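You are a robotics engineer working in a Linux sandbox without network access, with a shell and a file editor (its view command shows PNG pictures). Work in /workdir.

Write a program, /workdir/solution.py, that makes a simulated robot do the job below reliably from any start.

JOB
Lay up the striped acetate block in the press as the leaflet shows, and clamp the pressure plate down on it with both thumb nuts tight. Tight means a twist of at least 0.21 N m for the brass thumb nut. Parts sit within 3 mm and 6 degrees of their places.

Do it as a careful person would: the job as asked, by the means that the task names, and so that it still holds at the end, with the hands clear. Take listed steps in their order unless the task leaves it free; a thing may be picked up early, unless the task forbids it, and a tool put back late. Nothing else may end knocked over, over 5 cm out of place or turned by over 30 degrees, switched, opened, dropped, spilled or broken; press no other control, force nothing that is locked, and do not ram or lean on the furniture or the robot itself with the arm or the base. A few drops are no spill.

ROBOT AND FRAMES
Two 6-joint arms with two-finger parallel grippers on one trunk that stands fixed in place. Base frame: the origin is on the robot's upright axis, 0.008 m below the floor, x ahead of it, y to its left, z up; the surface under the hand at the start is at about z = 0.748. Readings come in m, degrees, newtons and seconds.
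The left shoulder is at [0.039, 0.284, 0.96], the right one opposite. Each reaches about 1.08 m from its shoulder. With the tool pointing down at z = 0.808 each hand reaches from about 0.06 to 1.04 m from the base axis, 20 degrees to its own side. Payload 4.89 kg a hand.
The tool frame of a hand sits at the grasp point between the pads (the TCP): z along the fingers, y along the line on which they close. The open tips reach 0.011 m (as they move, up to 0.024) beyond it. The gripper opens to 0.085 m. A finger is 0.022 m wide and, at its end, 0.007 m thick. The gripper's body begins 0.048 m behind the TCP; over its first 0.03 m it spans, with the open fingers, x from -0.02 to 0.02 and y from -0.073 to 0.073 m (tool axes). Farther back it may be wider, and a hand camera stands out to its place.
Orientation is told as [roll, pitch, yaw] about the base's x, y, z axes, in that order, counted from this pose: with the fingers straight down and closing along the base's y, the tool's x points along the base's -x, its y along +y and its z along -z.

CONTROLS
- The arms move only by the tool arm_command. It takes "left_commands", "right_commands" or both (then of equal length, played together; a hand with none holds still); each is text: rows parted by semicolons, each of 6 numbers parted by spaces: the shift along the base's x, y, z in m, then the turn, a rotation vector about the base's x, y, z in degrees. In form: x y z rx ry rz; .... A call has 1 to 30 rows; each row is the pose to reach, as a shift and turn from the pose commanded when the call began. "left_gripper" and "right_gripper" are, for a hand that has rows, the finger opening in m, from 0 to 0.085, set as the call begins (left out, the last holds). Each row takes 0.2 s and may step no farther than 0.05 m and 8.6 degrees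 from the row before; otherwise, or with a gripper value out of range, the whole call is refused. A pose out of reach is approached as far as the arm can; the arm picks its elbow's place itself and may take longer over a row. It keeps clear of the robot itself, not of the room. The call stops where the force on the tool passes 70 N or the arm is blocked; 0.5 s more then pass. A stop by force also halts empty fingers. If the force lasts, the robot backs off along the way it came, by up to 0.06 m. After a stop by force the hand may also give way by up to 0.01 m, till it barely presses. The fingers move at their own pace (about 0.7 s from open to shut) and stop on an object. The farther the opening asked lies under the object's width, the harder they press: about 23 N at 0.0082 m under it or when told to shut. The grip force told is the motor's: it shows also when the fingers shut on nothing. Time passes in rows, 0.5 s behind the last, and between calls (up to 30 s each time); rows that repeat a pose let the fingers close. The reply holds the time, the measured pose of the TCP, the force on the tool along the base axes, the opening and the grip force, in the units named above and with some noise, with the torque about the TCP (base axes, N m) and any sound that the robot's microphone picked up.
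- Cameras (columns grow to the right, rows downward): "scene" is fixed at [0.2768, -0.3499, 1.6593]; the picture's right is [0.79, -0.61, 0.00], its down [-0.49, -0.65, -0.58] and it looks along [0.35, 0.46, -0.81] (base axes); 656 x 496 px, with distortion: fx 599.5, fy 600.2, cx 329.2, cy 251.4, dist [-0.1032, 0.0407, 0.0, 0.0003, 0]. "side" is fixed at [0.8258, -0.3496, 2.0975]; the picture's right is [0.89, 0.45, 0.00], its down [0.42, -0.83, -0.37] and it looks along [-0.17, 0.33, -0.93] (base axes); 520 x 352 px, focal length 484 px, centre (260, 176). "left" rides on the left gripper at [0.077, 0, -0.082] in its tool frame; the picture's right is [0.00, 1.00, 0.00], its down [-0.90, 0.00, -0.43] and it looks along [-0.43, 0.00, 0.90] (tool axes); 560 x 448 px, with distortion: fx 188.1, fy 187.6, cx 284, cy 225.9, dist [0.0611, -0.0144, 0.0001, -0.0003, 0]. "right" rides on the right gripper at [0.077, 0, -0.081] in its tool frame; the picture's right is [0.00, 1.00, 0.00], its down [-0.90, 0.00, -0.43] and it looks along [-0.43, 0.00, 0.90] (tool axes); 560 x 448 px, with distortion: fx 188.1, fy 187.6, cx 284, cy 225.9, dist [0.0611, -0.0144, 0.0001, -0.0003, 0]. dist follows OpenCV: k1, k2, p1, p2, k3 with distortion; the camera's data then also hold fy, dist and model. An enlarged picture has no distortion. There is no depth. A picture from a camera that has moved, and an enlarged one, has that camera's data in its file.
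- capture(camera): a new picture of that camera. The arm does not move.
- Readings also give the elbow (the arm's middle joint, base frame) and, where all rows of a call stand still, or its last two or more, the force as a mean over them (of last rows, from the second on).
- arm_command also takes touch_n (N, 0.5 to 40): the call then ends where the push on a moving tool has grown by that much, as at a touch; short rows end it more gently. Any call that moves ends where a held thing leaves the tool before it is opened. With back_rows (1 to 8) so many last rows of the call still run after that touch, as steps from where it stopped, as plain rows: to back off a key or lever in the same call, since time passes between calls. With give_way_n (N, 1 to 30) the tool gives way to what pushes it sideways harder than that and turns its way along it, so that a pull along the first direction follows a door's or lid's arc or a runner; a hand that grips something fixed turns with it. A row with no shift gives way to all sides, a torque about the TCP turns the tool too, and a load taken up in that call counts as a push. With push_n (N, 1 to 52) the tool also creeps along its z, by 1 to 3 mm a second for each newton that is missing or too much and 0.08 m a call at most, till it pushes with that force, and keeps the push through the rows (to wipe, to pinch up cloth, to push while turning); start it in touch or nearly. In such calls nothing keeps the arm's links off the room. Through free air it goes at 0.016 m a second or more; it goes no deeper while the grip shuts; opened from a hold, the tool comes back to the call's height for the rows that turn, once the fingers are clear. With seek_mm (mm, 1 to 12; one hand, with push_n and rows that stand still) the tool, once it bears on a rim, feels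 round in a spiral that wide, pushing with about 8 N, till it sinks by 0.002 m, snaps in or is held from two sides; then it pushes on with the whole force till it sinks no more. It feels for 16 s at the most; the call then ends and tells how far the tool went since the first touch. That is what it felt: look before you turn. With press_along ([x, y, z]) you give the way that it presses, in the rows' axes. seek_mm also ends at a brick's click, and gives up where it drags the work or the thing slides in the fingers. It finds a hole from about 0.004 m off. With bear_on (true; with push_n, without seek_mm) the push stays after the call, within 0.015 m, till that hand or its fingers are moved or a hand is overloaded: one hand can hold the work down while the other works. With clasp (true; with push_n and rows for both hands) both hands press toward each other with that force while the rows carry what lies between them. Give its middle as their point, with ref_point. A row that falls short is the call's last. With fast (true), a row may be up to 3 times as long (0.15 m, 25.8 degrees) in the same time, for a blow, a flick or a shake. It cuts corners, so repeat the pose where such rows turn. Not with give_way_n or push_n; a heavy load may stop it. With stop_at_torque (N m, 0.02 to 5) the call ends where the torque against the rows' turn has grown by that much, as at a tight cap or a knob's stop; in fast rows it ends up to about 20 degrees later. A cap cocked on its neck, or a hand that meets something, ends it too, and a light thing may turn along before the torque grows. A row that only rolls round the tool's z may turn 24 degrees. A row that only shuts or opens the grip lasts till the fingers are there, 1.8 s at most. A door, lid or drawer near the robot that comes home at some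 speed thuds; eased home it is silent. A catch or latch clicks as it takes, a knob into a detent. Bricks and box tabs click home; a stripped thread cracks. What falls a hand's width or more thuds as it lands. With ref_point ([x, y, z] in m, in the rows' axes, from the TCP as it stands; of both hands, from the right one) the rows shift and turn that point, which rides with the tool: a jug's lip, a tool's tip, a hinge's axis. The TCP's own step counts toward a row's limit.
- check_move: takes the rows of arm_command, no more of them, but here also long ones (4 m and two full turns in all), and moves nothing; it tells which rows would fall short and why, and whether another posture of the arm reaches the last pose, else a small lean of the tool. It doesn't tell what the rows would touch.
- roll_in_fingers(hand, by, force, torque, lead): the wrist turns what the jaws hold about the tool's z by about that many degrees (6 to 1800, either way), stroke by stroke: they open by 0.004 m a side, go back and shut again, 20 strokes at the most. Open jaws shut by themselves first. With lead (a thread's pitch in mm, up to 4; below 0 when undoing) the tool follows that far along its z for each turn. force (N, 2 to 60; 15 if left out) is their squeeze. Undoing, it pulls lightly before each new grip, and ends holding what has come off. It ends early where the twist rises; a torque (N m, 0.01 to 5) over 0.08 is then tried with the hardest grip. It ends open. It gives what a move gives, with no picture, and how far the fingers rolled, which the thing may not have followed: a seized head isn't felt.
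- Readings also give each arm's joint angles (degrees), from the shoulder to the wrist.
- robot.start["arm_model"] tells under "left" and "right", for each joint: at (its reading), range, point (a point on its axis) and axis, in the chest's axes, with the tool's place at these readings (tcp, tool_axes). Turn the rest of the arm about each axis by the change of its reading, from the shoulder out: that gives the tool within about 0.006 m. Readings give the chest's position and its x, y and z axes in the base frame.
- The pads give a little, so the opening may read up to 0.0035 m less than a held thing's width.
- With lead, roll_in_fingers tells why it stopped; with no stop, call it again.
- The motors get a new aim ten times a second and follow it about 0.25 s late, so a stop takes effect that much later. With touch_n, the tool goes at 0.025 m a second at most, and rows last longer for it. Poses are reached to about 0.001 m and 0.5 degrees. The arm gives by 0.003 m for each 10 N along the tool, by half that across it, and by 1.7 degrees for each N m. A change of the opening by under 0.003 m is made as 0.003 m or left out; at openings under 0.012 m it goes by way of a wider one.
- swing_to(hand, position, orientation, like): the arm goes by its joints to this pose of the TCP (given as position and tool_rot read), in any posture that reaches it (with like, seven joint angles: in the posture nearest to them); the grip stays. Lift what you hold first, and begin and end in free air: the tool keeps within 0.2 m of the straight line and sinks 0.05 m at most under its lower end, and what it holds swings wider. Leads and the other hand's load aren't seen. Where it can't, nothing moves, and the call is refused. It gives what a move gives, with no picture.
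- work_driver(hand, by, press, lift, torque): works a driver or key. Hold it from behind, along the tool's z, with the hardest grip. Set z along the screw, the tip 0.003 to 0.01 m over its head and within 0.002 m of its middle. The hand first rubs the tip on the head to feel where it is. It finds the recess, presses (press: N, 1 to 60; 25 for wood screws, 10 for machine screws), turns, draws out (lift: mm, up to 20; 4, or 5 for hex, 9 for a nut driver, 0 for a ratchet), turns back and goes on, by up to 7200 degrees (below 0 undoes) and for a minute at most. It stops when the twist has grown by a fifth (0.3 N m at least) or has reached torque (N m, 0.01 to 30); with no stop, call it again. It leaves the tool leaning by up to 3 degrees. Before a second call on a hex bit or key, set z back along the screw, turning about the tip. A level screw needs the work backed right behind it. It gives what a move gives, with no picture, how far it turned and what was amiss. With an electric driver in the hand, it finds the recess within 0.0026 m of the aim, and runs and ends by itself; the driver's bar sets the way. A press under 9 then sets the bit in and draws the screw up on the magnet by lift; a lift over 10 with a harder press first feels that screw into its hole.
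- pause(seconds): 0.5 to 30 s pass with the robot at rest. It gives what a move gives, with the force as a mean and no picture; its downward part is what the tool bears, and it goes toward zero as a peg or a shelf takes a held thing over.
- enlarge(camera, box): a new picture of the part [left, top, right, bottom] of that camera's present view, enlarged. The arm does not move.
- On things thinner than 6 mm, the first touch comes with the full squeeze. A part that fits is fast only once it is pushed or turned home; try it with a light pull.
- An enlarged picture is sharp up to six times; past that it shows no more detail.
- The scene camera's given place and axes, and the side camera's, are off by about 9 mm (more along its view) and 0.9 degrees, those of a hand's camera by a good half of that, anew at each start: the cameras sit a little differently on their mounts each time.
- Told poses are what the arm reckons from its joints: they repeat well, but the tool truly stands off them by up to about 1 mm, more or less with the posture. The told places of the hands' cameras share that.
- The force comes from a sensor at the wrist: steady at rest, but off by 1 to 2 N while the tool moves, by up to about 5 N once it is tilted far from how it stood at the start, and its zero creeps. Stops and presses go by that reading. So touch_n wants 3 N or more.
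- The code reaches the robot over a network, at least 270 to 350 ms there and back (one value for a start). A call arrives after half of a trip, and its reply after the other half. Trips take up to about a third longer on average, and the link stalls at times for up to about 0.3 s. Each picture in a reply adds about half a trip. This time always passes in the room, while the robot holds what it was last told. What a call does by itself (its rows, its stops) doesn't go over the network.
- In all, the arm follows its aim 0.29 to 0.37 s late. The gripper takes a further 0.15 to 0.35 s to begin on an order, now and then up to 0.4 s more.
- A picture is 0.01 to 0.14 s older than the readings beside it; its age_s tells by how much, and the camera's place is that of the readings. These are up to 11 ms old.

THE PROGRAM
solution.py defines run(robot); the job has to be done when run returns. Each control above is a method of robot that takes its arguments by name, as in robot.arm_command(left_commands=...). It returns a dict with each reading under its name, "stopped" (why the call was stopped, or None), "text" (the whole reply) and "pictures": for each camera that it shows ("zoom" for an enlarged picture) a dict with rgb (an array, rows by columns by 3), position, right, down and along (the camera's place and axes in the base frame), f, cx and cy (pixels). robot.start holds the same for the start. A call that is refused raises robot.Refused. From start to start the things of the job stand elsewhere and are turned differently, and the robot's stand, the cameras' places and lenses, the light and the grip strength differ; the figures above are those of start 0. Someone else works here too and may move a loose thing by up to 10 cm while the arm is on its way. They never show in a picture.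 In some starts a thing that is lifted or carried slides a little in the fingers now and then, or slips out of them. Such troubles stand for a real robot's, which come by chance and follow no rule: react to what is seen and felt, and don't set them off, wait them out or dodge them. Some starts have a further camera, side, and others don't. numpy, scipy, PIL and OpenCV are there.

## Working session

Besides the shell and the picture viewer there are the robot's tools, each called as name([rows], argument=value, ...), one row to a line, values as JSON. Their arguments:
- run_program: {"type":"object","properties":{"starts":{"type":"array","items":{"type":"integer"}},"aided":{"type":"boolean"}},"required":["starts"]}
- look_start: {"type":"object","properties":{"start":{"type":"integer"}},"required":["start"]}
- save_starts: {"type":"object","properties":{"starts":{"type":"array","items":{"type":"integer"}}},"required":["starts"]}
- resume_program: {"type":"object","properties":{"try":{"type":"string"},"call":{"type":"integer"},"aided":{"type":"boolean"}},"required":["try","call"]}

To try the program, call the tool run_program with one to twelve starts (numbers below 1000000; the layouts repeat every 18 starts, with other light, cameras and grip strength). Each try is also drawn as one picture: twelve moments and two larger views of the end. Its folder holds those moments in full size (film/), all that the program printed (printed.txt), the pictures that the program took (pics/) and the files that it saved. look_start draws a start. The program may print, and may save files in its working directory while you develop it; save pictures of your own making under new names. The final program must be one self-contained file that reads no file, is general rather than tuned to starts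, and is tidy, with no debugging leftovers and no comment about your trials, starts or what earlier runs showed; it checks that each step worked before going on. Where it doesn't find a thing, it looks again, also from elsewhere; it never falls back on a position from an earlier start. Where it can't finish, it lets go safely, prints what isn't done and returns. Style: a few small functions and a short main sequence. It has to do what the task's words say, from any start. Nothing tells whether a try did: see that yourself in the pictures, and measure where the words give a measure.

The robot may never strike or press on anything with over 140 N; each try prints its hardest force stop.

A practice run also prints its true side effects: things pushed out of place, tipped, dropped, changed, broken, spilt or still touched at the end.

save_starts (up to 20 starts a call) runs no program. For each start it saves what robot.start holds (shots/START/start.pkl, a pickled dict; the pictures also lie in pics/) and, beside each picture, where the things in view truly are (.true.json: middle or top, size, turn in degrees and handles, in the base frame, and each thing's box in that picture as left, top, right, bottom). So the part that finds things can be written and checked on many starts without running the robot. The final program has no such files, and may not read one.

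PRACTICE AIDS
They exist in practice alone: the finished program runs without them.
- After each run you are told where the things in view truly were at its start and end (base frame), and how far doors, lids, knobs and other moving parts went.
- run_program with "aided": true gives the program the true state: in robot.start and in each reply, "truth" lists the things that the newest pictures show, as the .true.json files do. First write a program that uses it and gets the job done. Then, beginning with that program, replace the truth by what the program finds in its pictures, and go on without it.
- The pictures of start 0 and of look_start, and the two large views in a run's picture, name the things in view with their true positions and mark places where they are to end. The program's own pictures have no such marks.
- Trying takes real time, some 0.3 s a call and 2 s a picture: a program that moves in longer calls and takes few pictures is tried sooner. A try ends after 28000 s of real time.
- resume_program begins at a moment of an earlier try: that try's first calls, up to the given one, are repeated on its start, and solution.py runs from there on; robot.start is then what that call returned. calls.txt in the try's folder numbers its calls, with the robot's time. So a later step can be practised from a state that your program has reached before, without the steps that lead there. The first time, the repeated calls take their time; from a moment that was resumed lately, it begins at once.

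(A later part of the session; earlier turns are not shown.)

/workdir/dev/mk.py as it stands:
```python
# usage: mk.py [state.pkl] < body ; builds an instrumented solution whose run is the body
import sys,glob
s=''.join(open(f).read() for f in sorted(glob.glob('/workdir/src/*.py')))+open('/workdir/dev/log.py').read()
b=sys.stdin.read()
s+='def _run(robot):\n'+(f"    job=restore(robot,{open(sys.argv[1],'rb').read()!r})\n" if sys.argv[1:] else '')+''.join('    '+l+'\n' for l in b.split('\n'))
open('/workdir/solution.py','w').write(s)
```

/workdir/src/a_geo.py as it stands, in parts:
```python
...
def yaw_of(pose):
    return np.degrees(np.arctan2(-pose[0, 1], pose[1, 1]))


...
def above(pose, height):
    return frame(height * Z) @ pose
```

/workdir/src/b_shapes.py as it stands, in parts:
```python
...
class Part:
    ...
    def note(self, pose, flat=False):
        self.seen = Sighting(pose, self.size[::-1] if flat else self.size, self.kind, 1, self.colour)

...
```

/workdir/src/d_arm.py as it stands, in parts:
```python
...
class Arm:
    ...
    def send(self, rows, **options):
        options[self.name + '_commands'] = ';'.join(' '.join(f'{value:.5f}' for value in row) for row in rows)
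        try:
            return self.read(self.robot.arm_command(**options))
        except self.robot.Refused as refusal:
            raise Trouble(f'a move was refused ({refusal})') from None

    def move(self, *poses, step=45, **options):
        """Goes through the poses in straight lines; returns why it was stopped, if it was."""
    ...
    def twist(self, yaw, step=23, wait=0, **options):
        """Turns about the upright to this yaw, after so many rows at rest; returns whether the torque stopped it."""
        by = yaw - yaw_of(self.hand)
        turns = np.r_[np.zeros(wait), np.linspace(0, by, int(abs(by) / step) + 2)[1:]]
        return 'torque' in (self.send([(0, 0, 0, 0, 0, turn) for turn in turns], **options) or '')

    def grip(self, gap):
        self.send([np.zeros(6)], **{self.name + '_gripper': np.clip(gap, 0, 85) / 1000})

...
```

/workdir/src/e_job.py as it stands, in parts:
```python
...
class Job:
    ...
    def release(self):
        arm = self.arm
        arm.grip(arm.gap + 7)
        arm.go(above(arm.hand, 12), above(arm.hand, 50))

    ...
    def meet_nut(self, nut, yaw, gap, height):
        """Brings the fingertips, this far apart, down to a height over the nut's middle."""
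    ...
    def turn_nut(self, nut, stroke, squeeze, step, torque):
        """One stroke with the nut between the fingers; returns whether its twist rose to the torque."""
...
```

run_program(starts=[15,3,6,7,8,10], aided=true)

```text
start 15: the program did not end by itself; ended at 118 s after 66 calls; force stops 0; side effects: none; picture: runs/024_start15/film.png
truly, at the start (base frame, m): acetate press middle [0.801, 0.144, 0.757], turned -145.0 degrees; black acetate bar middle [0.777, -0.187, 0.744], turned -86.0 degrees; cream acetate bar middle [0.712, 0.4, 0.744], turned -82.0 degrees; brown acetate bar middle [0.856, -0.179, 0.744], turned -82.0 degrees; orange acetate bar middle [0.785, 0.457, 0.744], turned -84.0 degrees; teal acetate bar middle [0.699, 0.491, 0.744], turned -82.0 degrees; red acetate bar middle [0.748, -0.03, 0.744], turned -111.0 degrees; yellow acetate bar middle [0.754, 0.312, 0.744], turned 1.0 degrees; red acetate bar middle [0.706, 0.446, 0.744], turned -82.0 degrees; teal acetate bar middle [0.816, -0.025, 0.744], turned -103.0 degrees; orange acetate bar middle [0.827, 0.411, 0.744], turned -174.0 degrees; brown acetate bar middle [0.779, 0.41, 0.744], turned -84.0 degrees; cream acetate bar middle [0.751, -0.126, 0.744], turned 44.0 degrees; black acetate bar middle [0.85, -0.119, 0.744], turned -86.0 degrees; pressure plate middle [0.875, 0.423, 0.749], turned -82.0 degrees; brass thumb nut middle [0.931, -0.071, 0.743], turned -84.0 degrees
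truly, at the end (base frame, m): acetate press middle [0.801, 0.144, 0.757], turned -145.0 degrees; black acetate bar middle [0.777, -0.187, 0.744], turned -86.0 degrees; cream acetate bar middle [0.712, 0.4, 0.744], turned -82.0 degrees; brown acetate bar middle [0.856, -0.179, 0.744], turned -82.0 degrees; orange acetate bar middle [0.785, 0.457, 0.744], turned -84.0 degrees; teal acetate bar middle [0.699, 0.491, 0.744], turned -82.0 degrees; red acetate bar middle [0.748, -0.03, 0.744], turned -111.0 degrees; yellow acetate bar middle [0.754, 0.312, 0.744], turned 1.0 degrees; red acetate bar middle [0.706, 0.446, 0.744], turned -82.0 degrees; teal acetate bar middle [0.816, -0.025, 0.744], turned -103.0 degrees; orange acetate bar middle [0.827, 0.411, 0.744], turned -174.0 degrees; brown acetate bar middle [0.779, 0.41, 0.744], turned -84.0 degrees; cream acetate bar middle [0.751, -0.126, 0.744], turned 44.0 degrees; black acetate bar middle [0.857, -0.059, 0.744], turned -87.0 degrees; pressure plate middle [0.875, 0.423, 0.749], turned -82.0 degrees; brass thumb nut middle [0.931, -0.071, 0.743], turned -84.0 degrees

start 3: the program did not end by itself; ended at 128 s after 70 calls; force stops 0; side effects: none; picture: runs/024_start3/film.png
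truly, at the start (base frame, m): acetate press middle [0.685, 0.106, 0.773], turned -40.0 degrees; black acetate bar middle [0.581, -0.209, 0.76], turned -96.0 degrees; cream acetate bar middle [0.596, 0.391, 0.76], turned -91.0 degrees; brown acetate bar middle [0.661, -0.214, 0.76], turned -92.0 degrees; orange acetate bar middle [0.677, 0.435, 0.76], turned -93.0 degrees; teal acetate bar middle [0.598, 0.482, 0.76], turned -91.0 degrees; red acetate bar middle [0.571, -0.054, 0.76], turned -71.0 degrees; yellow acetate bar middle [0.686, 0.29, 0.76], turned -128.0 degrees; red acetate bar middle [0.597, 0.437, 0.76], turned -91.0 degrees; teal acetate bar middle [0.668, -0.094, 0.76], turned -92.0 degrees; orange acetate bar middle [0.665, 0.386, 0.76], turned 94.0 degrees; brown acetate bar middle [0.596, 0.345, 0.76], turned -91.0 degrees; cream acetate bar middle [0.669, -0.056, 0.76], turned -124.0 degrees; black acetate bar middle [0.645, -0.143, 0.76], turned 161.0 degrees; pressure plate middle [0.761, 0.388, 0.765], turned -91.0 degrees; brass thumb nut middle [0.752, -0.119, 0.758], turned -94.0 degrees
truly, at the end (base frame, m): acetate press middle [0.685, 0.106, 0.773], turned -40.0 degrees; black acetate bar middle [0.611, 0.015, 0.753], turned 29.0 degrees; cream acetate bar middle [0.596, 0.391, 0.76], turned -91.0 degrees; brown acetate bar middle [0.661, -0.214, 0.76], turned -92.0 degrees; orange acetate bar middle [0.677, 0.435, 0.76], turned -93.0 degrees; teal acetate bar middle [0.598, 0.482, 0.76], turned -91.0 degrees; red acetate bar middle [0.571, -0.054, 0.76], turned -71.0 degrees; yellow acetate bar middle [0.686, 0.29, 0.76], turned -128.0 degrees; red acetate bar middle [0.597, 0.437, 0.76], turned -91.0 degrees; teal acetate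 bar middle [0.668, -0.094, 0.76], turned -92.0 degrees; orange acetate bar middle [0.665, 0.386, 0.76], turned 94.0 degrees; brown acetate bar middle [0.596, 0.345, 0.76], turned -91.0 degrees; cream acetate bar middle [0.669, -0.056, 0.76], turned -124.0 degrees; black acetate bar middle [0.645, -0.143, 0.76], turned 161.0 degrees; pressure plate middle [0.761, 0.388, 0.765], turned -91.0 degrees; brass thumb nut middle [0.752, -0.119, 0.758], turned -94.0 degrees

start 6: the program ran to its end; ended at 3376 s after 1265 calls; force stops 0; side effects: none; picture: runs/024_start6/film.png
truly, at the start (base frame, m): acetate press middle [0.828, 0.114, 0.76], turned 127.0 degrees; black acetate bar middle [0.734, -0.235, 0.747], turned -90.0 degrees; cream acetate bar middle [0.781, 0.302, 0.747], turned 98.0 degrees; brown acetate bar middle [0.814, -0.233, 0.747], turned -86.0 degrees; orange acetate bar middle [0.793, 0.423, 0.747], turned -89.0 degrees; teal acetate bar middle [0.711, 0.465, 0.747], turned -87.0 degrees; red acetate bar middle [0.81, -0.076, 0.747], turned -115.0 degrees; yellow acetate bar middle [0.708, 0.299, 0.747], turned -165.0 degrees; red acetate bar middle [0.713, 0.419, 0.747], turned -87.0 degrees; teal acetate bar middle [0.81, -0.113, 0.747], turned -86.0 degrees; orange acetate bar middle [0.798, 0.331, 0.747], turned -89.0 degrees; brown acetate bar middle [0.804, 0.384, 0.747], turned 85.0 degrees; cream acetate bar middle [0.768, -0.155, 0.747], turned 53.0 degrees; black acetate bar middle [0.822, -0.171, 0.747], turned -18.0 degrees; pressure plate middle [0.88, 0.381, 0.752], turned -87.0 degrees; brass thumb nut middle [0.896, -0.13, 0.746], turned -88.0 degrees
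truly, at the end (base frame, m):

start 7: the program ran to its end; ended at 3884 s after 1671 calls; force stops 0; side effects: none; picture: runs/024_start7/film.png
truly, at the start (base frame, m): acetate press middle [0.677, 0.068, 0.764], turned -91.0 degrees; black acetate bar middle [0.612, -0.275, 0.751], turned -93.0 degrees; cream acetate bar middle [0.725, 0.322, 0.751], turned 97.0 degrees; brown acetate bar middle [0.692, -0.277, 0.751], turned -89.0 degrees; orange acetate bar middle [0.718, 0.367, 0.751], turned -94.0 degrees; teal acetate bar middle [0.64, 0.417, 0.751], turned -92.0 degrees; red acetate bar middle [0.619, -0.192, 0.751], turned 152.0 degrees; yellow acetate bar middle [0.615, 0.231, 0.751], turned 118.0 degrees; red acetate bar middle [0.638, 0.371, 0.751], turned -92.0 degrees; teal acetate bar middle [0.725, -0.111, 0.751], turned -76.0 degrees; orange acetate bar middle [0.7, 0.246, 0.751], turned -29.0 degrees; brown acetate bar middle [0.634, 0.279, 0.751], turned -92.0 degrees; cream acetate bar middle [0.753, -0.053, 0.746], turned 136.0 degrees; black acetate bar middle [0.693, -0.217, 0.751], turned -93.0 degrees; pressure plate middle [0.801, 0.318, 0.756], turned -92.0 degrees; brass thumb nut middle [0.779, -0.178, 0.749], turned -91.0 degrees
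truly, at the end (base frame, m): acetate press middle [0.677, 0.068, 0.764], turned -91.0 degrees; black acetate bar middle [0.44, 0.044, 0.757], turned 88.0 degrees; cream acetate bar middle [0.676, 0.0, 0.76], turned 88.0 degrees; brown acetate bar middle [0.443, 0.064, 0.751], turned -111.0 degrees; orange acetate bar middle [0.441, 0.082, 0.743], turned 3.0 degrees; teal acetate bar middle [0.64, 0.417, 0.751], turned -92.0 degrees; red acetate bar middle [0.619, -0.192, 0.751], turned 152.0 degrees; yellow acetate bar middle [0.615, 0.231, 0.751], turned 118.0 degrees; red acetate bar middle [0.638, 0.371, 0.751], turned -92.0 degrees; teal acetate bar middle [0.448, 0.037, 0.742], turned -78.0 degrees; orange acetate bar middle [0.591, 0.173, 0.743], turned -57.0 degrees; brown acetate bar middle [0.676, 0.014, 0.758], turned -93.0 degrees; cream acetate bar middle [0.753, -0.053, 0.746], turned 136.0 degrees; black acetate bar middle [0.693, -0.217, 0.751], turned -93.0 degrees; pressure plate middle [0.801, 0.318, 0.756], turned -92.0 degrees; brass thumb nut middle [0.779, -0.178, 0.749], turned -91.0 degrees

start 8: the program ran to its end; ended at 3052 s after 1101 calls; force stops 0; side effects: none; picture: runs/024_start8/film.png
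truly, at the start (base frame, m): acetate press middle [0.652, 0.057, 0.776], turned 153.0 degrees; black acetate bar middle [0.603, -0.28, 0.763], turned -91.0 degrees; cream acetate bar middle [0.591, 0.32, 0.763], turned -89.0 degrees; brown acetate bar middle [0.683, -0.278, 0.763], turned -87.0 degrees; orange acetate bar middle [0.67, 0.368, 0.763], turned -91.0 degrees; teal acetate bar middle [0.589, 0.412, 0.763], turned -89.0 degrees; red acetate bar middle [0.607, -0.187, 0.763], turned 104.0 degrees; yellow acetate bar middle [0.584, 0.246, 0.763], turned -101.0 degrees; red acetate bar middle [0.59, 0.366, 0.763], turned -89.0 degrees; teal acetate bar middle [0.67, -0.159, 0.763], turned 61.0 degrees; orange acetate bar middle [0.702, 0.274, 0.763], turned 145.0 degrees; brown acetate bar middle [0.678, 0.176, 0.758], turned -101.0 degrees; cream acetate bar middle [0.586, -0.155, 0.763], turned -94.0 degrees; black acetate bar middle [0.697, -0.201, 0.763], turned -100.0 degrees; pressure plate middle [0.756, 0.324, 0.768], turned -89.0 degrees; brass thumb nut middle [0.766, -0.176, 0.762], turned -89.0 degrees
truly, at the end (base frame, m): acetate press middle [0.652, 0.057, 0.776], turned 153.0 degrees; black acetate bar middle [0.716, 0.023, 0.77], turned -149.0 degrees; cream acetate bar middle [0.396, 0.062, 0.754], turned 0.0 degrees; brown acetate bar middle [0.692, 0.053, 0.775], turned -117.0 degrees; orange acetate bar middle [0.67, 0.368, 0.763], turned -91.0 degrees; teal acetate bar middle [0.589, 0.412, 0.763], turned -89.0 degrees; red acetate bar middle [0.607, -0.173, 0.76], turned -163.0 degrees; yellow acetate bar middle [0.584, 0.246, 0.763], turned -101.0 degrees; red acetate bar middle [0.59, 0.366, 0.763], turned -89.0 degrees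; teal acetate bar middle [0.67, -0.159, 0.763], turned 61.0 degrees; orange acetate bar middle [0.702, 0.274, 0.763], turned 145.0 degrees; brown acetate bar middle [0.678, 0.176, 0.758], turned -101.0 degrees; cream acetate bar middle [0.586, -0.154, 0.763], turned -91.0 degrees; black acetate bar middle [0.697, -0.201, 0.763], turned -100.0 degrees; pressure plate middle [0.756, 0.324, 0.768], turned -89.0 degrees; brass thumb nut middle [0.766, -0.176, 0.762], turned -89.0 degrees

start 10: the program ran to its end; ended at 2786 s after 1273 calls; force stops 1, the hardest at 90 N; side effects: none; picture: runs/024_start10/film.png
truly, at the start (base frame, m): acetate press middle [0.632, 0.042, 0.764], turned 23.0 degrees; black acetate bar middle [0.587, -0.282, 0.751], turned -97.0 degrees; cream acetate bar middle [0.669, 0.312, 0.751], turned -69.0 degrees; brown acetate bar middle [0.667, -0.29, 0.751], turned -93.0 degrees; orange acetate bar middle [0.727, 0.358, 0.751], turned -98.0 degrees; teal acetate bar middle [0.652, 0.412, 0.751], turned -96.0 degrees; red acetate bar middle [0.696, -0.141, 0.751], turned -85.0 degrees; yellow acetate bar middle [0.688, 0.221, 0.751], turned -36.0 degrees; red acetate bar middle [0.648, 0.366, 0.751], turned -96.0 degrees; teal acetate bar middle [0.678, -0.17, 0.751], turned -93.0 degrees; orange acetate bar middle [0.736, 0.155, 0.746], turned 78.0 degrees; brown acetate bar middle [0.639, 0.274, 0.751], turned -96.0 degrees; cream acetate bar middle [0.573, -0.186, 0.751], turned -37.0 degrees; black acetate bar middle [0.683, -0.239, 0.751], turned 9.0 degrees; pressure plate middle [0.808, 0.304, 0.756], turned -96.0 degrees; brass thumb nut middle [0.761, -0.199, 0.749], turned -95.0 degrees
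truly, at the end (base frame, m): acetate press middle [0.632, 0.042, 0.764], turned 23.0 degrees; black acetate bar middle [0.701, 0.071, 0.76], turned -157.0 degrees; cream acetate bar middle [0.69, 0.068, 0.76], turned -157.0 degrees; brown acetate bar middle [0.679, 0.062, 0.76], turned -157.0 degrees; orange acetate bar middle [0.667, 0.057, 0.759], turned -157.0 degrees; teal acetate bar middle [0.61, 0.032, 0.759], turned -157.0 degrees; red acetate bar middle [0.646, 0.049, 0.759], turned 23.0 degrees; yellow acetate bar middle [0.633, 0.043, 0.759], turned 23.0 degrees; red acetate bar middle [0.62, 0.037, 0.759], turned 23.0 degrees; teal acetate bar middle [0.657, 0.053, 0.759], turned -157.0 degrees; orange acetate bar middle [0.599, 0.028, 0.759], turned 23.0 degrees; brown acetate bar middle [0.587, 0.023, 0.759], turned -157.0 degrees; cream acetate bar middle [0.576, 0.018, 0.759], turned 23.0 degrees; black acetate bar middle [0.564, 0.013, 0.759], turned 24.0 degrees; pressure plate middle [0.633, 0.042, 0.772], turned -157.0 degrees; brass thumb nut middle [0.724, 0.082, 0.784], turned 14.0 degrees
```

```bash
cd /workdir && cat src/*.py > solution.py; for r in runs/024*; do echo $r drops $(grep -c DROP $r/out.txt); grep -n "Mishap\|Stopped\|clamped\|Error" $r/out.txt | grep -v purpose | cut -c1-110 | head -8; done
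```

```text
runs/024_start10 drops 13
23:Mishap: the fingers missed the black bar.
37:Mishap: the black bar has slipped in the fingers.
86:Mishap: the brown bar is not where it should be.
204:Mishap: the red bar is not where it should be.
379:Mishap: the left arm did not arrive (stopped in row 5 (left hand): the held thing left the tool; the comma
407:Mishap: the pressure plate does not go into its place.
422:Mishap: the left arm did not arrive (stopped in row 5 (left hand): the held thing left the tool; the comma
472:Mishap: the right arm did not arrive (stopped in row 5 (right hand): the held thing left the tool; the com
runs/024_start15 drops 0
9:Mishap: the fingers missed the black bar.
runs/024_start3 drops 1
runs/024_start6 drops 8
76:Mishap: the orange bar is not where it should be.
97:Mishap: the orange bar has slipped in the fingers.
120:Mishap: the teal bar is not where it should be.
141:Mishap: the left arm did not arrive (out of reach).
170:Mishap: the red bar is not where it should be.
178:Mishap: the red bar is not where it should be.
185:Mishap: the red bar is not where it should be.
222:Mishap: the left arm did not arrive (out of reach).
runs/024_start7 drops 5
96:Mishap: something is in the way at the orange bar.
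105:Mishap: something is in the way at the orange bar.
114:Mishap: something is in the way at the orange bar.
124:Mishap: the orange bar is not where it should be.
135:Mishap: the fingers missed the orange bar.
144:Mishap: the orange bar is not where it should be.
156:Mishap: the orange bar has slipped in the fingers.
210:Mishap: the teal bar does not go into its place.
runs/024_start8 drops 2
19:Mishap: the fingers missed the black bar.
80:Mishap: the brown bar does not go into its place.
109:Mishap: the cream bar is not where it should be.
122:Mishap: the fingers missed the cream bar.
137:Mishap: the fingers missed the cream bar.
151:Mishap: the fingers missed the cream bar.
158:Mishap: the cream bar is not where it should be.
167:Mishap: the cream bar is not where it should be.
```

```bash
cd /workdir && cat runs/024_start15/printed.txt | tail -3; tail -2 runs/024_start3/out.txt | cut -c1-150; free -m; cat /sys/fs/cgroup/memory.max /sys/fs/cgroup/memory.events 2>/dev/null; dmesg 2>/dev/null | tail -3
cat > dev/brief.sh <<'E'
#!/bin/bash
# condensed log: brief.sh RUN from to
sed -n "$2,$3p" runs/$1/out.txt | grep -v "^bring\|^search\|^survey\|^check\|refit_press\|gripper\|touch_n" | sed 's/ t=[0-9]*//; s/ open.*//; s/  */ /g; s/\. / /g; s/^ fit//; s/^\( [a-z]\{3\}[-[][^a-z]*\).*/\1/; s/Mishap: dropped on purpose.//' | grep . | cut -c1-130
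E
chmod +x dev/brief.sh; dev/brief.sh 024_start8 14 125
```

```text
search #60 t=110 black bar
survey #60 t=110 [array([643.3,  19.9, 850.1])] range(0, 40, 5)
               total        used        free      shared  buff/cache   available
Mem:            3984         353        3389          13         469        3630
Swap:              0           0           0
 bla[ 577 -203 766.]0 
pick #70 black bar right turn0 lean0
 inspect pic18 q=0.70 [-1.5 -4.6 3.3 0 0 -0.2] black [-5 0.8 8.2] 90
Mishap: the fingers missed the black bar.
 bla- 
 bla- 
 bla- 
 bla[ 583 -203 762.]0 
pick #118 black bar right turn0 lean0
 inspect pic31 q=0.57 [ 0.8 -0.7 -0.4 -0 0 -0 ] black [-0.9 -0.8 0.8] 90
 inspect pic31 q=0.76 [-0.1 -0.9 0.3 0.7 8.8 0.2] black [-1.9 -1.1 1.3] 90
 inspect pic31 q=0.81 [ 0.3 -0.6 0.1 -4.8 9.7 2.4] black [-1.6 -0.5 1 ] 90
insert #125 black bar right turn0 lean0
 refit_hold pic33 q=0.76 [-0.4 0.1 0 0 0 -0 ] black [-1.6 -0.3 1.3] 90
 short 4.4
 refit_hold pic34 q=0.76 [-1 0 -1 0 0 -0.] black [-2.7 -0.2 2 ] 87
 short 4.9
 inspect pic35 q=0.43 [ 0.5 -0.4 0.1 0 0 0 ] black [ 1.8 -0.4 2.6] 90
pick #143 cream bar left turn0 lean0
 inspect pic36 q=0.90 [ 0.3 -0.5 -1.1 0 -0 -0.3] cream [ 0.8 -0.1 -0 ] 0
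insert #151 cream bar left turn0 lean0
 refit_hold pic38 q=0.87 [ 0.1 -0 0.2 0 0 -0 ] cream [ 0.7 -0.6 0.9] 0
 short 4.4
 inspect pic39 q=0.68 [-2.9 0.2 -0.9 -0 -0 0 ] cream [ 1.2 -0.2 0.3] 0
pick #164 brown bar right turn0 lean0
 inspect pic40 q=0.99 [-2.1 -0.4 -0.7 0 -0 -0.2] brown [ 0 -0.6 0.4] 0
insert #172 brown bar right turn0 lean0
 refit_hold pic42 q=0.80 [-0.6 -0.2 -3.8 0 -0.2 0 ] brown [-0.8 -1.1 1.1] 2
 short 17.6
 refit_hold pic43 q=0.80 [-0.6 -0.3 -4 0 -0.2 0 ] brown [-1.2 -1.2 1.5] 2
 short 17.9
 refit_hold pic44 q=0.80 [-0.5 -0.2 -3.7 0 -0.2 0 ] brown [-1 -1.2 1.4] 2
 short 18.0
 refit_hold pic45 q=0.81 [-0.6 -0.1 -3.7 0 -0.2 0 ] brown [-1.2 -0.5 1.1] 2
 short 17.8
 refit_hold pic46 q=0.80 [-0.7 -0.4 -4.1 0 -0.2 0 ] brown [-1.4 -0.7 1 ] 2
 short 16.3
 refit_hold pic47 q=0.79 [-0.7 -0.1 -3.9 -0 -0.2 0 ] brown [-0.7 -0.8 0.9] 2
 short 18.6
Mishap: the brown bar does not go into its place.
set_aside #205 brown bar right turn0 lean0
 short 33.8
review #209
find_press #209
 find_press pic48 q=0.89 [-0.2 -0.1 2.1 -0 -0 0.8] aceta [ 0.3 -1 1 ] 0
 cre[703 30 773.]0 
pick #229 cream bar left turn0 lean0
 inspect pic54 q=0.98 [ 0.3 0.2 1 0 -0 -0.3] cream [ 0.3 -0.7 1.8] 0
insert #236 cream bar left turn0 lean0
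DROP cream bar [697.2 33.1 855 2.6 11.3 -27.1] [('cream', [667.0, 49.0, 772.0], 107), ('cream', [586.0, -154.0, 763.0], 0)]
 cre[666 48 770.]0L 
pick #252 cream bar left turn90 lean0
 inspect pic58 q=0.65 [ 0.3 1.3 2.7 -0 0 -1.2] cream [-0.2 0.2 0.7] 107
set_aside #259 cream bar left turn90 lean0
 short 52.8
pick #263 cream bar left turn0 lean-20
 inspect pic59 q=0.33 [ 1.7 1.2 2.2 -0 -0 1.9] brown [-1.3 0.3 -0.6] 0
Mishap: the cream bar is not where it should be.
 cre[394 70 786.]0 
pick #279 cream bar left turn0 lean0
 inspect pic63 q=0.40 [-1.2 2.7 -0.5 -0 0 0.1] cream [-6.4 1.7 13.6] 90
 inspect pic63 q=0.74 [ 0.1 1.7 -0.7 2.1 -9.9 -2.9] cream [-2.7 -0.8 13.9] 90
 inspect pic63 q=0.70 [ 0.2 -0.6 -0.8 -1.6 -9.9 3 ] cream [-2.7 -0 14 ] 90
 inspect pic63 q=0.73 [ 0.2 -1.2 -0.5 -5.6 -9.1 4.9] cream [-2.8 0.2 14.2] 90
 inspect pic63 q=0.74 [-0.3 1.7 0 0.6 4.1 -1.5] cream [-2.7 -1 14.6] 90
 inspect pic63 q=0.72 [-0.3 -0.7 -0.2 0.1 4.2 1.7] cream [-2.7 0.1 14.7] 90
 inspect pic63 q=0.80 [-0.2 2 0.1 4.3 4.5 -2 ] cream [-2.7 -1.6 14.4] 90
Mishap: the fingers missed the cream bar.
```

```bash
cd /workdir && dev/brief.sh 024_start6 66 235 | grep -v "refit_hold.*q=0.[6-9]\|^insert\|short [23][0-9]\|inspect.*q=\(0.[89]\|1\).* \(0\|180\)$" | cut -c1-110; tail -4 runs/024_start6/out.txt | cut -c1-120
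```

```text
 short 1.7
pick #175 orange bar left turn0 lean0
 inspect pic36 q=0.25 [-0.1 3.7 0.3 -0 -0 0.1] orang [ 4.8 -0.8 0.4] 0
Mishap: the orange bar is not where it should be.
 ora[800 334 746.]0 
pick #191 orange bar left turn0 lean0
DROP orange bar [843.8 89 837.4 -2.8 -10.9 -52.8] [('orang', [793.0, 423.0, 747.0], 0), ('orang', [824.0, 100.
 ora[822 99 758.]0 
pick #214 orange bar left turn0 lean0
 inspect pic44 q=0.69 [ 0.9 1.3 1 -0 0 4.2] orang [ 1 -0.8 -1.6] 169
 refit_hold pic46 q=0.32 [-0.2 0.3 1.1 -0 -0 0.1] orang [ 0.8 0 -0.9] 169
Mishap: the orange bar has slipped in the fingers.
set_aside #226 orange bar left turn0 lean0
review #230
find_press #230
 find_press pic47 q=0.82 [-0.3 -1 2.3 -0 0 -1 ] aceta [-0.3 -1 -0.5] 0
 bro[858 73 756.]0 
pick #249 orange bar left turn180 lean0
 short 1.8
pick #269 teal bar right turn0 lean0
 inspect pic57 q=0.05 [ 0.9 -0.1 0.3 -0 -0 -0.3] red a [37.7 -2.1 0.9] 0
Mishap: the teal bar is not where it should be.
 tea[ 754 -100 747.]0 
pick #286 teal bar left turn0 lean0
pick #307 red bar left turn0 lean0
DROP red bar [802.2 106.9 837.5 -7.5 27.4 -52.9] [('red a', [810.0, -76.0, 747.0], 0), ('red a', [811.0, 142.0
Mishap: the left arm did not arrive (out of reach).
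 red- 
 red[807 -76 751.]0 
pick #339 red bar left turn0 lean0
pick #359 yellow bar left turn0 lean0
 inspect pic79 q=0.77 [-0.1 0.6 0.2 -0 -0 0.2] yello [ 0.6 -0.5 0.1] 0
pick #379 red bar left turn0 lean0
 inspect pic80 q=0.10 [ 3.8 -0.4 2.4 0 0 -0.5] cream [93.1 -4.7 2.6] 0
Mishap: the red bar is not where it should be.
 red[832 98 762.]0 
pick #395 red bar left turn0 lean0
 inspect pic84 q=0.60 [-2 2.2 -1.8 -0 -0 0.1] red a [-2.2 -5.7 4.5] 0
 inspect pic84 q=0.76 [-1 1.7 -0.3 3.2 -0.3 -2.4] red a [ 0.7 -7.2 4.2] 0
Mishap: the red bar is not where it should be.
 red[834 96 765.]0L 
pick #412 red bar left turn90 lean0
 inspect pic88 q=0.60 [ 4 2.5 -0.1 -0 0 -1.2] teal [-4.8 -4.8 9.2] 0
Mishap: the red bar is not where it should be.
 red[836 97 763.]0L 
pick #428 red bar left turn0 lean-20
 inspect pic92 q=0.69 [ 0.4 2.8 -0 0 0 -1 ] red a [ 4.5 -2.2 7.2] 0
set_aside #435 red bar left turn0 lean-20
DROP red bar [634.8 90.5 837.5 6.8 66.9 62.1] [('red a', [639.0, 98.0, 739.0], 90), ('red a', [811.0, 142.0, 7
 red[637 97 739.]0L 
pick #451 red bar left turn0 lean-20
 inspect pic96 q=0.94 [ 0.7 -0.4 0.8 0 0 -0.5] red a [-1.1 0.4 0.7] 90
set_aside #458 red bar left turn0 lean-20
pick #462 red bar left turn180 lean0
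 inspect pic100 q=0.78 [ 1.4 -0 0.9 -0 -0 0.1] red a [ 0.1 -0.1 0.7] 180
pick #482 teal bar left turn0 lean0
Mishap: the left arm did not arrive (out of reach).
set_aside #490 teal bar left turn0 lean0
DROP teal bar [718.2 105.2 837.5 3.3 -22.1 6.7] [('teal ', [748.0, 121.0, 739.0], 90), ('teal ', [844.0, 94.0,
 tea[747 121 737.]0L 
pick #506 teal bar left turn0 lean-20
 inspect pic105 q=0.61 [-0.1 -0.1 2 0 -0 -0.4] teal [-1.1 0.3 0.5] 90
set_aside #513 teal bar left turn0 lean-20
   fit inspect pic279 q=0.48 [ 0.  -7.2  0.9  0.   0.  -0.4] press [152.2 -13.7  11.4] 0
Mishap: the cream bar is not where it should be.
Stopped, as the cream bar could not be put in its place. Not done: cream bar, black bar, pressure plate, thumb nut, thum
END real 3212
```

```bash
cd /workdir && dev/brief.sh 024_start7 84 160 | grep -v "refit_hold.*q=0.[6-9]\|^insert\|short [23][0-9]\|inspect.*q=\(0.[89]\|1\).* \(0\|180\)$" | cut -c1-110 | head -32; echo; sed -n 368,480p runs/024_start10/out.txt | grep "DROP\|Mishap\|^pick\|short\|inspect\|over\|pre\[\|N" | sed 's/  */ /g' | cut -c1-120 | head -50; grep -n "limit\|70 N\|exceed" runs/024_start10/out.txt | cut -c1-200
```

```text
DROP orange bar [611.9 98.3 841.4 -3.7 11.4 -72.5] [('orang', [718.0, 367.0, 751.0], 0), ('orang', [591.0, 173
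 ora[591 174 742.]0L 
pick #225 orange bar left turn0 lean-20
 inspect pic44 q=1.00 [ 1.1 0.1 0.8 -0 0 -0.1] orang [-0 0.5 -0.6] 90
 short 7.0
Mishap: something is in the way at the orange bar.
 ora[590 174 742.]0L 
pick #243 orange bar left turn0 lean-20
 inspect pic48 q=1.00 [ 1.2 0.3 0.6 -0 0 -0.1] orang [ 0.2 0.4 -0.6] 90
 short 6.8
Mishap: something is in the way at the orange bar.
 ora[590 174 742.]0L 
pick #261 orange bar left turn0 lean-20
 inspect pic52 q=1.00 [ 1.2 0.4 0.7 -0 0 0 ] orang [ 0 0.4 -0.3] 90
 short 6.6
Mishap: something is in the way at the orange bar.
 ora[710 361 760.]0 
pick #279 orange bar left turn0 lean0
 inspect pic56 q=0.47 [ 0.3 -4.1 0.5 0 -0 -0.1] orang [-6.1 2.9 9.4] 0
 inspect pic56 q=0.78 [ 0.6 -4.2 0.6 4.1 -7.2 -1.6] orang [-4.6 2.2 10.9] 0
 inspect pic56 q=0.70 [ 0.5 -4.1 0.4 9.4 -6.8 -2.8] orang [-4.7 2.1 11.2] 0
 inspect pic56 q=0.72 [ 0.6 -3.9 1.5 -0.2 6.6 0.2] orang [-4.6 3.1 11.4] 0
Mishap: the orange bar is not where it should be.
 ora[590 174 757.]0 
pick #295 orange bar left turn0 lean0
 inspect pic60 q=0.53 [-1.6 -1.1 -2.6 0 -0 -0.5] orang [-2.5 -1.3 11.1] 90
 inspect pic60 q=0.70 [-2.1 -1.1 -1.9 -6.7 -2.7 2.8] orang [-2.4 0.9 11.8] 90
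 inspect pic60 q=0.77 [-4 -0.1 -1 2.3 -1.2 0 ] orang [-1.1 0.3 12.5] 90
 inspect pic60 q=0.73 [-3.8 -1 -2.2 3 -0.7 -1.3] orang [-1 -2.2 11.4] 90
 inspect pic60 q=0.82 [-3.9 2.4 -0.9 3 -0.7 -2.7] orang [-1.1 -0.5 12.3] 90
Mishap: the fingers missed the orange bar.
 ora[708 357 768.]0 

DROP pressure plate [687.7 229.8 841.2 1.4 -2.1 66.9] []
Mishap: dropped on purpose.
 pre[808. 304. 755.]0 thu[ 760. -198. 749.]0 thu[ 753. -278. 749.]0
pick #771 t=1690 pressure plate left turn0 lean0 open52.0
 fit inspect pic139 q=0.96 [-0. 0.4 0.2 -0. -0. 0. ] press [-0.1 0.3 -0.4] 0
Mishap: the left arm did not arrive (stopped in row 5 (left hand): the held thing left the tool; the commanded pose is n
 pre[779. 308. 753.]0 thu[ 760. -198. 749.]0 thu[ 753. -278. 749.]0
pick #791 t=1742 pressure plate left turn0 lean0 open52.0
 fit inspect pic143 q=0.64 [-0.1 0.5 -1.8 -0. -0. 0.1] press [ 0.4 29.6 -5.1] 0
 short 21.2
 short 13.7
 short 15.2
 short 13.6
 short 13.4
 short 20.2
Mishap: the pressure plate does not go into its place.
 short 28.5
 bla[564. 13. 761.]0 pre[428. 146. 740.]0 thu[ 760. -198. 749.]0 thu[ 753. -278. 749.]0
pick #854 t=1864 pressure plate left turn0 lean0 open52.0
 fit inspect pic157 q=0.89 [ 0.5 -0.3 1.1 -0. -0. -0.2] press [ 0.5 -0.3 -0.1] 0
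Mishap: the left arm did not arrive (stopped in row 5 (left hand): the held thing left the tool; the commanded pose is n
 pre[428. 147. 741.]0 thu[ 760. -198. 749.]0 thu[ 753. -278. 749.]0
pick #874 t=1900 pressure plate left turn180 lean0 open52.0
 fit inspect pic161 q=0.89 [ 0.3 -0.9 -0.4 -0. 0. 0.1] press [-0.7 0.1 -0.1] 0
 short 3.1
 fit inspect pic164 q=0.80 [ 0.3 0. 1.6 0. -0. -0.1] press [ 1. 0.6 -0.6] 0
pick #893 t=1950 thumb nut right turn0 lean0 open42.0
 fit inspect pic165 q=0.96 [ 1.4 -0.7 0. 0. -0. 0. ] brass [ 0.7 -0.1 -0.1] 0
DROP thumb nut [667.3 -14.3 844.2 -2. 13.5 15.3] []
Mishap: dropped on purpose.
pick #917 t=1992 thumb nut right turn0 lean0 open42.0
 fit inspect pic169 q=0.65 [ 0.1 -0.4 -1.7 -0. -0. -0. ] brass [ 1.9 -1.5 -6.4] 177
 fit inspect pic172 q=0.40 [-2. 0.4 -1.5 0. -0. 0. ] brass [-1.8 -0.4 -1.4] 180
pick #936 t=2039 thumb nut right turn0 lean0 open42.0
 fit inspect pic173 q=0.92 [ 1. -0.8 0. 0. -0. -0. ] teal [ 145.1 -310.8 -11.3] 180
DROP thumb nut [ 690.2 -278.6 840.9 -4.1 3. -0.4] [('brass', [724.0, 82.0, 791.0], 180)]
Mishap: dropped on purpose.
pick #959 t=2075 thumb nut right turn0 lean0 open42.0
 fit inspect pic177 q=0.96 [ 1.2 -0.7 -0.5 0. -0. 0. ] black [ 124.9 -288.2 -11.6] 0
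Mishap: the right arm did not arrive (stopped in row 5 (right hand): the held thing left the tool; the commanded pose is
pick #979 t=2122 thumb nut right turn0 lean0 open42.0
 fit inspect pic181 q=0.96 [ 1.2 -0.5 -0.5 -0. -0. 0. ] cream [ 113.6 -285.9 -11.8] 0
585:   #1233 r {'push_n': 46, '_torque': 0.28} [541.4   2.5 815.7  -0.1   0.   14.5] F [-1.7, -2.5, 4.1] T 0.0 gap 14.3 0.1 stopped in row 8 (right hand): the force on the tool passed its limit 
```

```bash
cd /workdir && grep -n "push_n" runs/024_start10/out.txt | cut -c1-190; python dev/mk.py runs/017_start40/state571.pkl <<'E'
def yaw():
    r=robot.capture(camera='scene');return [t['yaw'] for t in r['truth'] if t['name'][:5]=='brass']
job.arm.grip(40)
nuts=job.done[-2:]
for n in nuts: n.place[2,3]=35.5;n.note(job.press@n.place)
job.release()
for n in nuts: job.turn_nut(n,56,30,2,.3)
def th(n,gap,depth,tq):
    arm=job.meet_nut(n,15,gap,4.5)
    arm.send([(0,0,-d/1000,0,0,0) for d in np.linspace(0,depth,6)[1:]]);r=robot.pause(seconds=.5)
    s=arm.twist(-15,2,stop_at_torque=tq);y=15-yaw_of(arm.hand);g=arm.gap;arm.move(above(arm.hand,45),step=10)
    print('RES',gap,depth,tq,'F',r['right_wrist_force'],r['right_finger_gap'],s,round(y),g,yaw())
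th(nuts[0],15,13,.28);th(nuts[0],15,13,.28)
for gap,depth,tq in((15,10,.22),(15,10,.26),(15,10,.26),(15,10,.3),(15,13,.26),(15,13,.3),(15,13,.3),(15,13,.35),(19,10,.26),(19,10,.3),(19,10,.35),(12,13,.3),(0,13,.22),(0,13,.26)): th(nuts[1],gap,depth,tq)
E
```

```text
563:   #1179 r {'push_n': 46, '_torque': 0.28} [726.7  81.7 815.2  -0.6  -0.5   0.6] F [-4.1, 5.5, 10.3] T -0.07 gap 16.1 3.1 stopped in row 15 (right hand): the torque grew by the amount as
566:   #1185 r {'push_n': 46, '_torque': 0.28} [541.2   3.5 815.6  -0.1  -0.3 -14.1] F [-9.8, -3.4, 46.8] T 0.23 gap 13.6 3.3 
569:   #1191 r {'push_n': 46, '_torque': 0.28} [729.1  80.5 815.6   0.   -0.6 -14.6] F [2.9, -7.3, 45.4] T 0.23 gap 12.9 2.9 
572:   #1197 r {'push_n': 46, '_torque': 0.28} [541.2   4.3 815.8  -0.1  -0.2   3.6] F [-1.4, -1.0, 3.8] T -0.01 gap 11.5 0.1 stopped in row 14 (right hand): the torque grew by the amount as
574:   #1203 r {'push_n': 46, '_torque': 0.28} [726.7  82.7 815.4   0.1  -0.4   3.5] F [-1.4, 0.6, 3.0] T -0.02 gap 17.1 0.1 stopped in row 14 (right hand): the torque grew by the amount ask
576:   #1209 r {'push_n': 46, '_torque': 0.28} [541.2   2.8 815.4   0.   -0.1  14.5] F [-2.6, -0.5, 4.2] T 0.03 gap 14.7 0.0 stopped in row 9 (right hand): the torque grew by the amount aske
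578:   #1215 r {'push_n': 46, '_torque': 0.28} [727.2  81.6 816.1  -0.4  -0.9   1.2] F [-3.1, -2.4, 7.8] T 0.01 gap 10.9 0.2 stopped in row 15 (right hand): the torque grew by the amount ask
580:   #1221 r {'push_n': 46, '_torque': 0.28} [540.6   4.5 815.8   0.   -0.2  14.3] F [-2.2, -1.5, 5.1] T 0.02 gap 10.5 0.1 stopped in row 9 (right hand): the torque grew by the amount aske
582:   #1227 r {'push_n': 46, '_torque': 0.28} [727.6  81.9 815.3  -0.4  -0.6   1. ] F [-3.6, 5.2, 11.1] T -0.06 gap 16.4 3.2 stopped in row 14 (right hand): the torque grew by the amount as
585:   #1233 r {'push_n': 46, '_torque': 0.28} [541.4   2.5 815.7  -0.1   0.   14.5] F [-1.7, -2.5, 4.1] T 0.0 gap 14.3 0.1 stopped in row 8 (right hand): the force on the tool passed its li
587:   #1239 r {'push_n': 46, '_torque': 0.28} [729.   80.4 815.6   0.   -0.8 -14.6] F [2.8, -7.5, 45.8] T 0.23 gap 13.3 3.0 
590:   #1245 r {'push_n': 46, '_torque': 0.28} [541.5   3.9 815.6   0.   -0.2  13.9] F [-1.2, -0.8, 3.6] T 0.01 gap 10.5 0.1 stopped in row 9 (right hand): the torque grew by the amount aske
592:   #1251 r {'push_n': 46, '_torque': 0.28} [728.6  80.6 815.4  -0.1  -0.6 -14.4] F [0.1, -8.3, 46.2] T 0.22 gap 13.3 3.9 
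595:   #1257 r {'push_n': 46, '_torque': 0.28} [540.5   4.  815.9  -0.3   0.   14.8] F [-1.9, -0.8, 2.8] T 0.01 gap 14.3 0.1 stopped in row 9 (right hand): the torque grew by the amount aske
597:   #1263 r {'push_n': 46, '_torque': 0.28} [729.   80.5 815.8   0.   -0.9 -14.5] F [0.4, -8.0, 45.8] T 0.22 gap 12.3 3.8 
600:   #1269 r {'push_n': 46, '_torque': 0.28} [541.2   2.5 815.4  -0.2  -0.1  12.6] F [-1.0, -1.2, 2.5] T 0.03 gap 19.9 0.1 stopped in row 9 (right hand): the torque grew by the amount aske
```

resume_program(try="017_start40", call=571, aided=true)

```text
start 40: the program ran to its end; ended at 1122 s after 25 calls; force stops 0; side effects: press nut1 is still touched; picture: runs/025_start40/film.png
truly, at the start (base frame, m): acetate press middle [0.782, -0.033, 0.776], turned -20.0 degrees; black acetate bar middle [0.728, -0.378, 0.763], turned -97.0 degrees; cream acetate bar middle [0.787, 0.219, 0.763], turned -97.0 degrees; brown acetate bar middle [0.808, -0.385, 0.763], turned -93.0 degrees; orange acetate bar middle [0.872, 0.254, 0.763], turned -99.0 degrees; teal acetate bar middle [0.799, 0.31, 0.763], turned -97.0 degrees; red acetate bar middle [0.78, -0.322, 0.763], turned 124.0 degrees; yellow acetate bar middle [0.79, 0.164, 0.763], turned 126.0 degrees; red acetate bar middle [0.793, 0.264, 0.763], turned -97.0 degrees; teal acetate bar middle [0.844, -0.163, 0.758], turned 117.0 degrees; orange acetate bar middle [0.859, 0.095, 0.763], turned 80.0 degrees; brown acetate bar middle [0.858, 0.212, 0.763], turned -83.0 degrees; cream acetate bar middle [0.801, -0.238, 0.763], turned -159.0 degrees; black acetate bar middle [0.855, -0.334, 0.763], turned -18.0 degrees; pressure plate middle [0.951, 0.198, 0.768], turned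 -97.0 degrees; brass thumb nut middle [0.902, -0.293, 0.761], turned -95.0 degrees
truly, at the end (base frame, m): acetate press middle [0.782, -0.034, 0.776], turned -20.0 degrees; black acetate bar middle [0.852, -0.059, 0.772], turned 160.0 degrees; cream acetate bar middle [0.841, -0.056, 0.772], turned 160.0 degrees; brown acetate bar middle [0.83, -0.052, 0.772], turned 160.0 degrees; orange acetate bar middle [0.818, -0.047, 0.772], turned 160.0 degrees; teal acetate bar middle [0.807, -0.043, 0.772], turned 160.0 degrees; red acetate bar middle [0.796, -0.039, 0.772], turned 160.0 degrees; yellow acetate bar middle [0.783, -0.035, 0.772], turned 160.0 degrees; red acetate bar middle [0.77, -0.029, 0.772], turned 160.0 degrees; teal acetate bar middle [0.759, -0.025, 0.772], turned 160.0 degrees; orange acetate bar middle [0.748, -0.022, 0.772], turned -20.0 degrees; brown acetate bar middle [0.736, -0.017, 0.772], turned -20.0 degrees; cream acetate bar middle [0.725, -0.013, 0.772], turned 160.0 degrees; black acetate bar middle [0.712, -0.008, 0.772], turned -20.0 degrees; pressure plate middle [0.782, -0.033, 0.785], turned 160.0 degrees; brass thumb nut middle [0.688, 0.001, 0.796], turned -170.0 degrees
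```

```bash
cd /workdir && grep "RES\|Error\|Trouble" runs/025*/out.txt
```

```text
    raise Trouble('something is in the way at a thumb nut')
<run_path>.Trouble: something is in the way at a thumb nut
```

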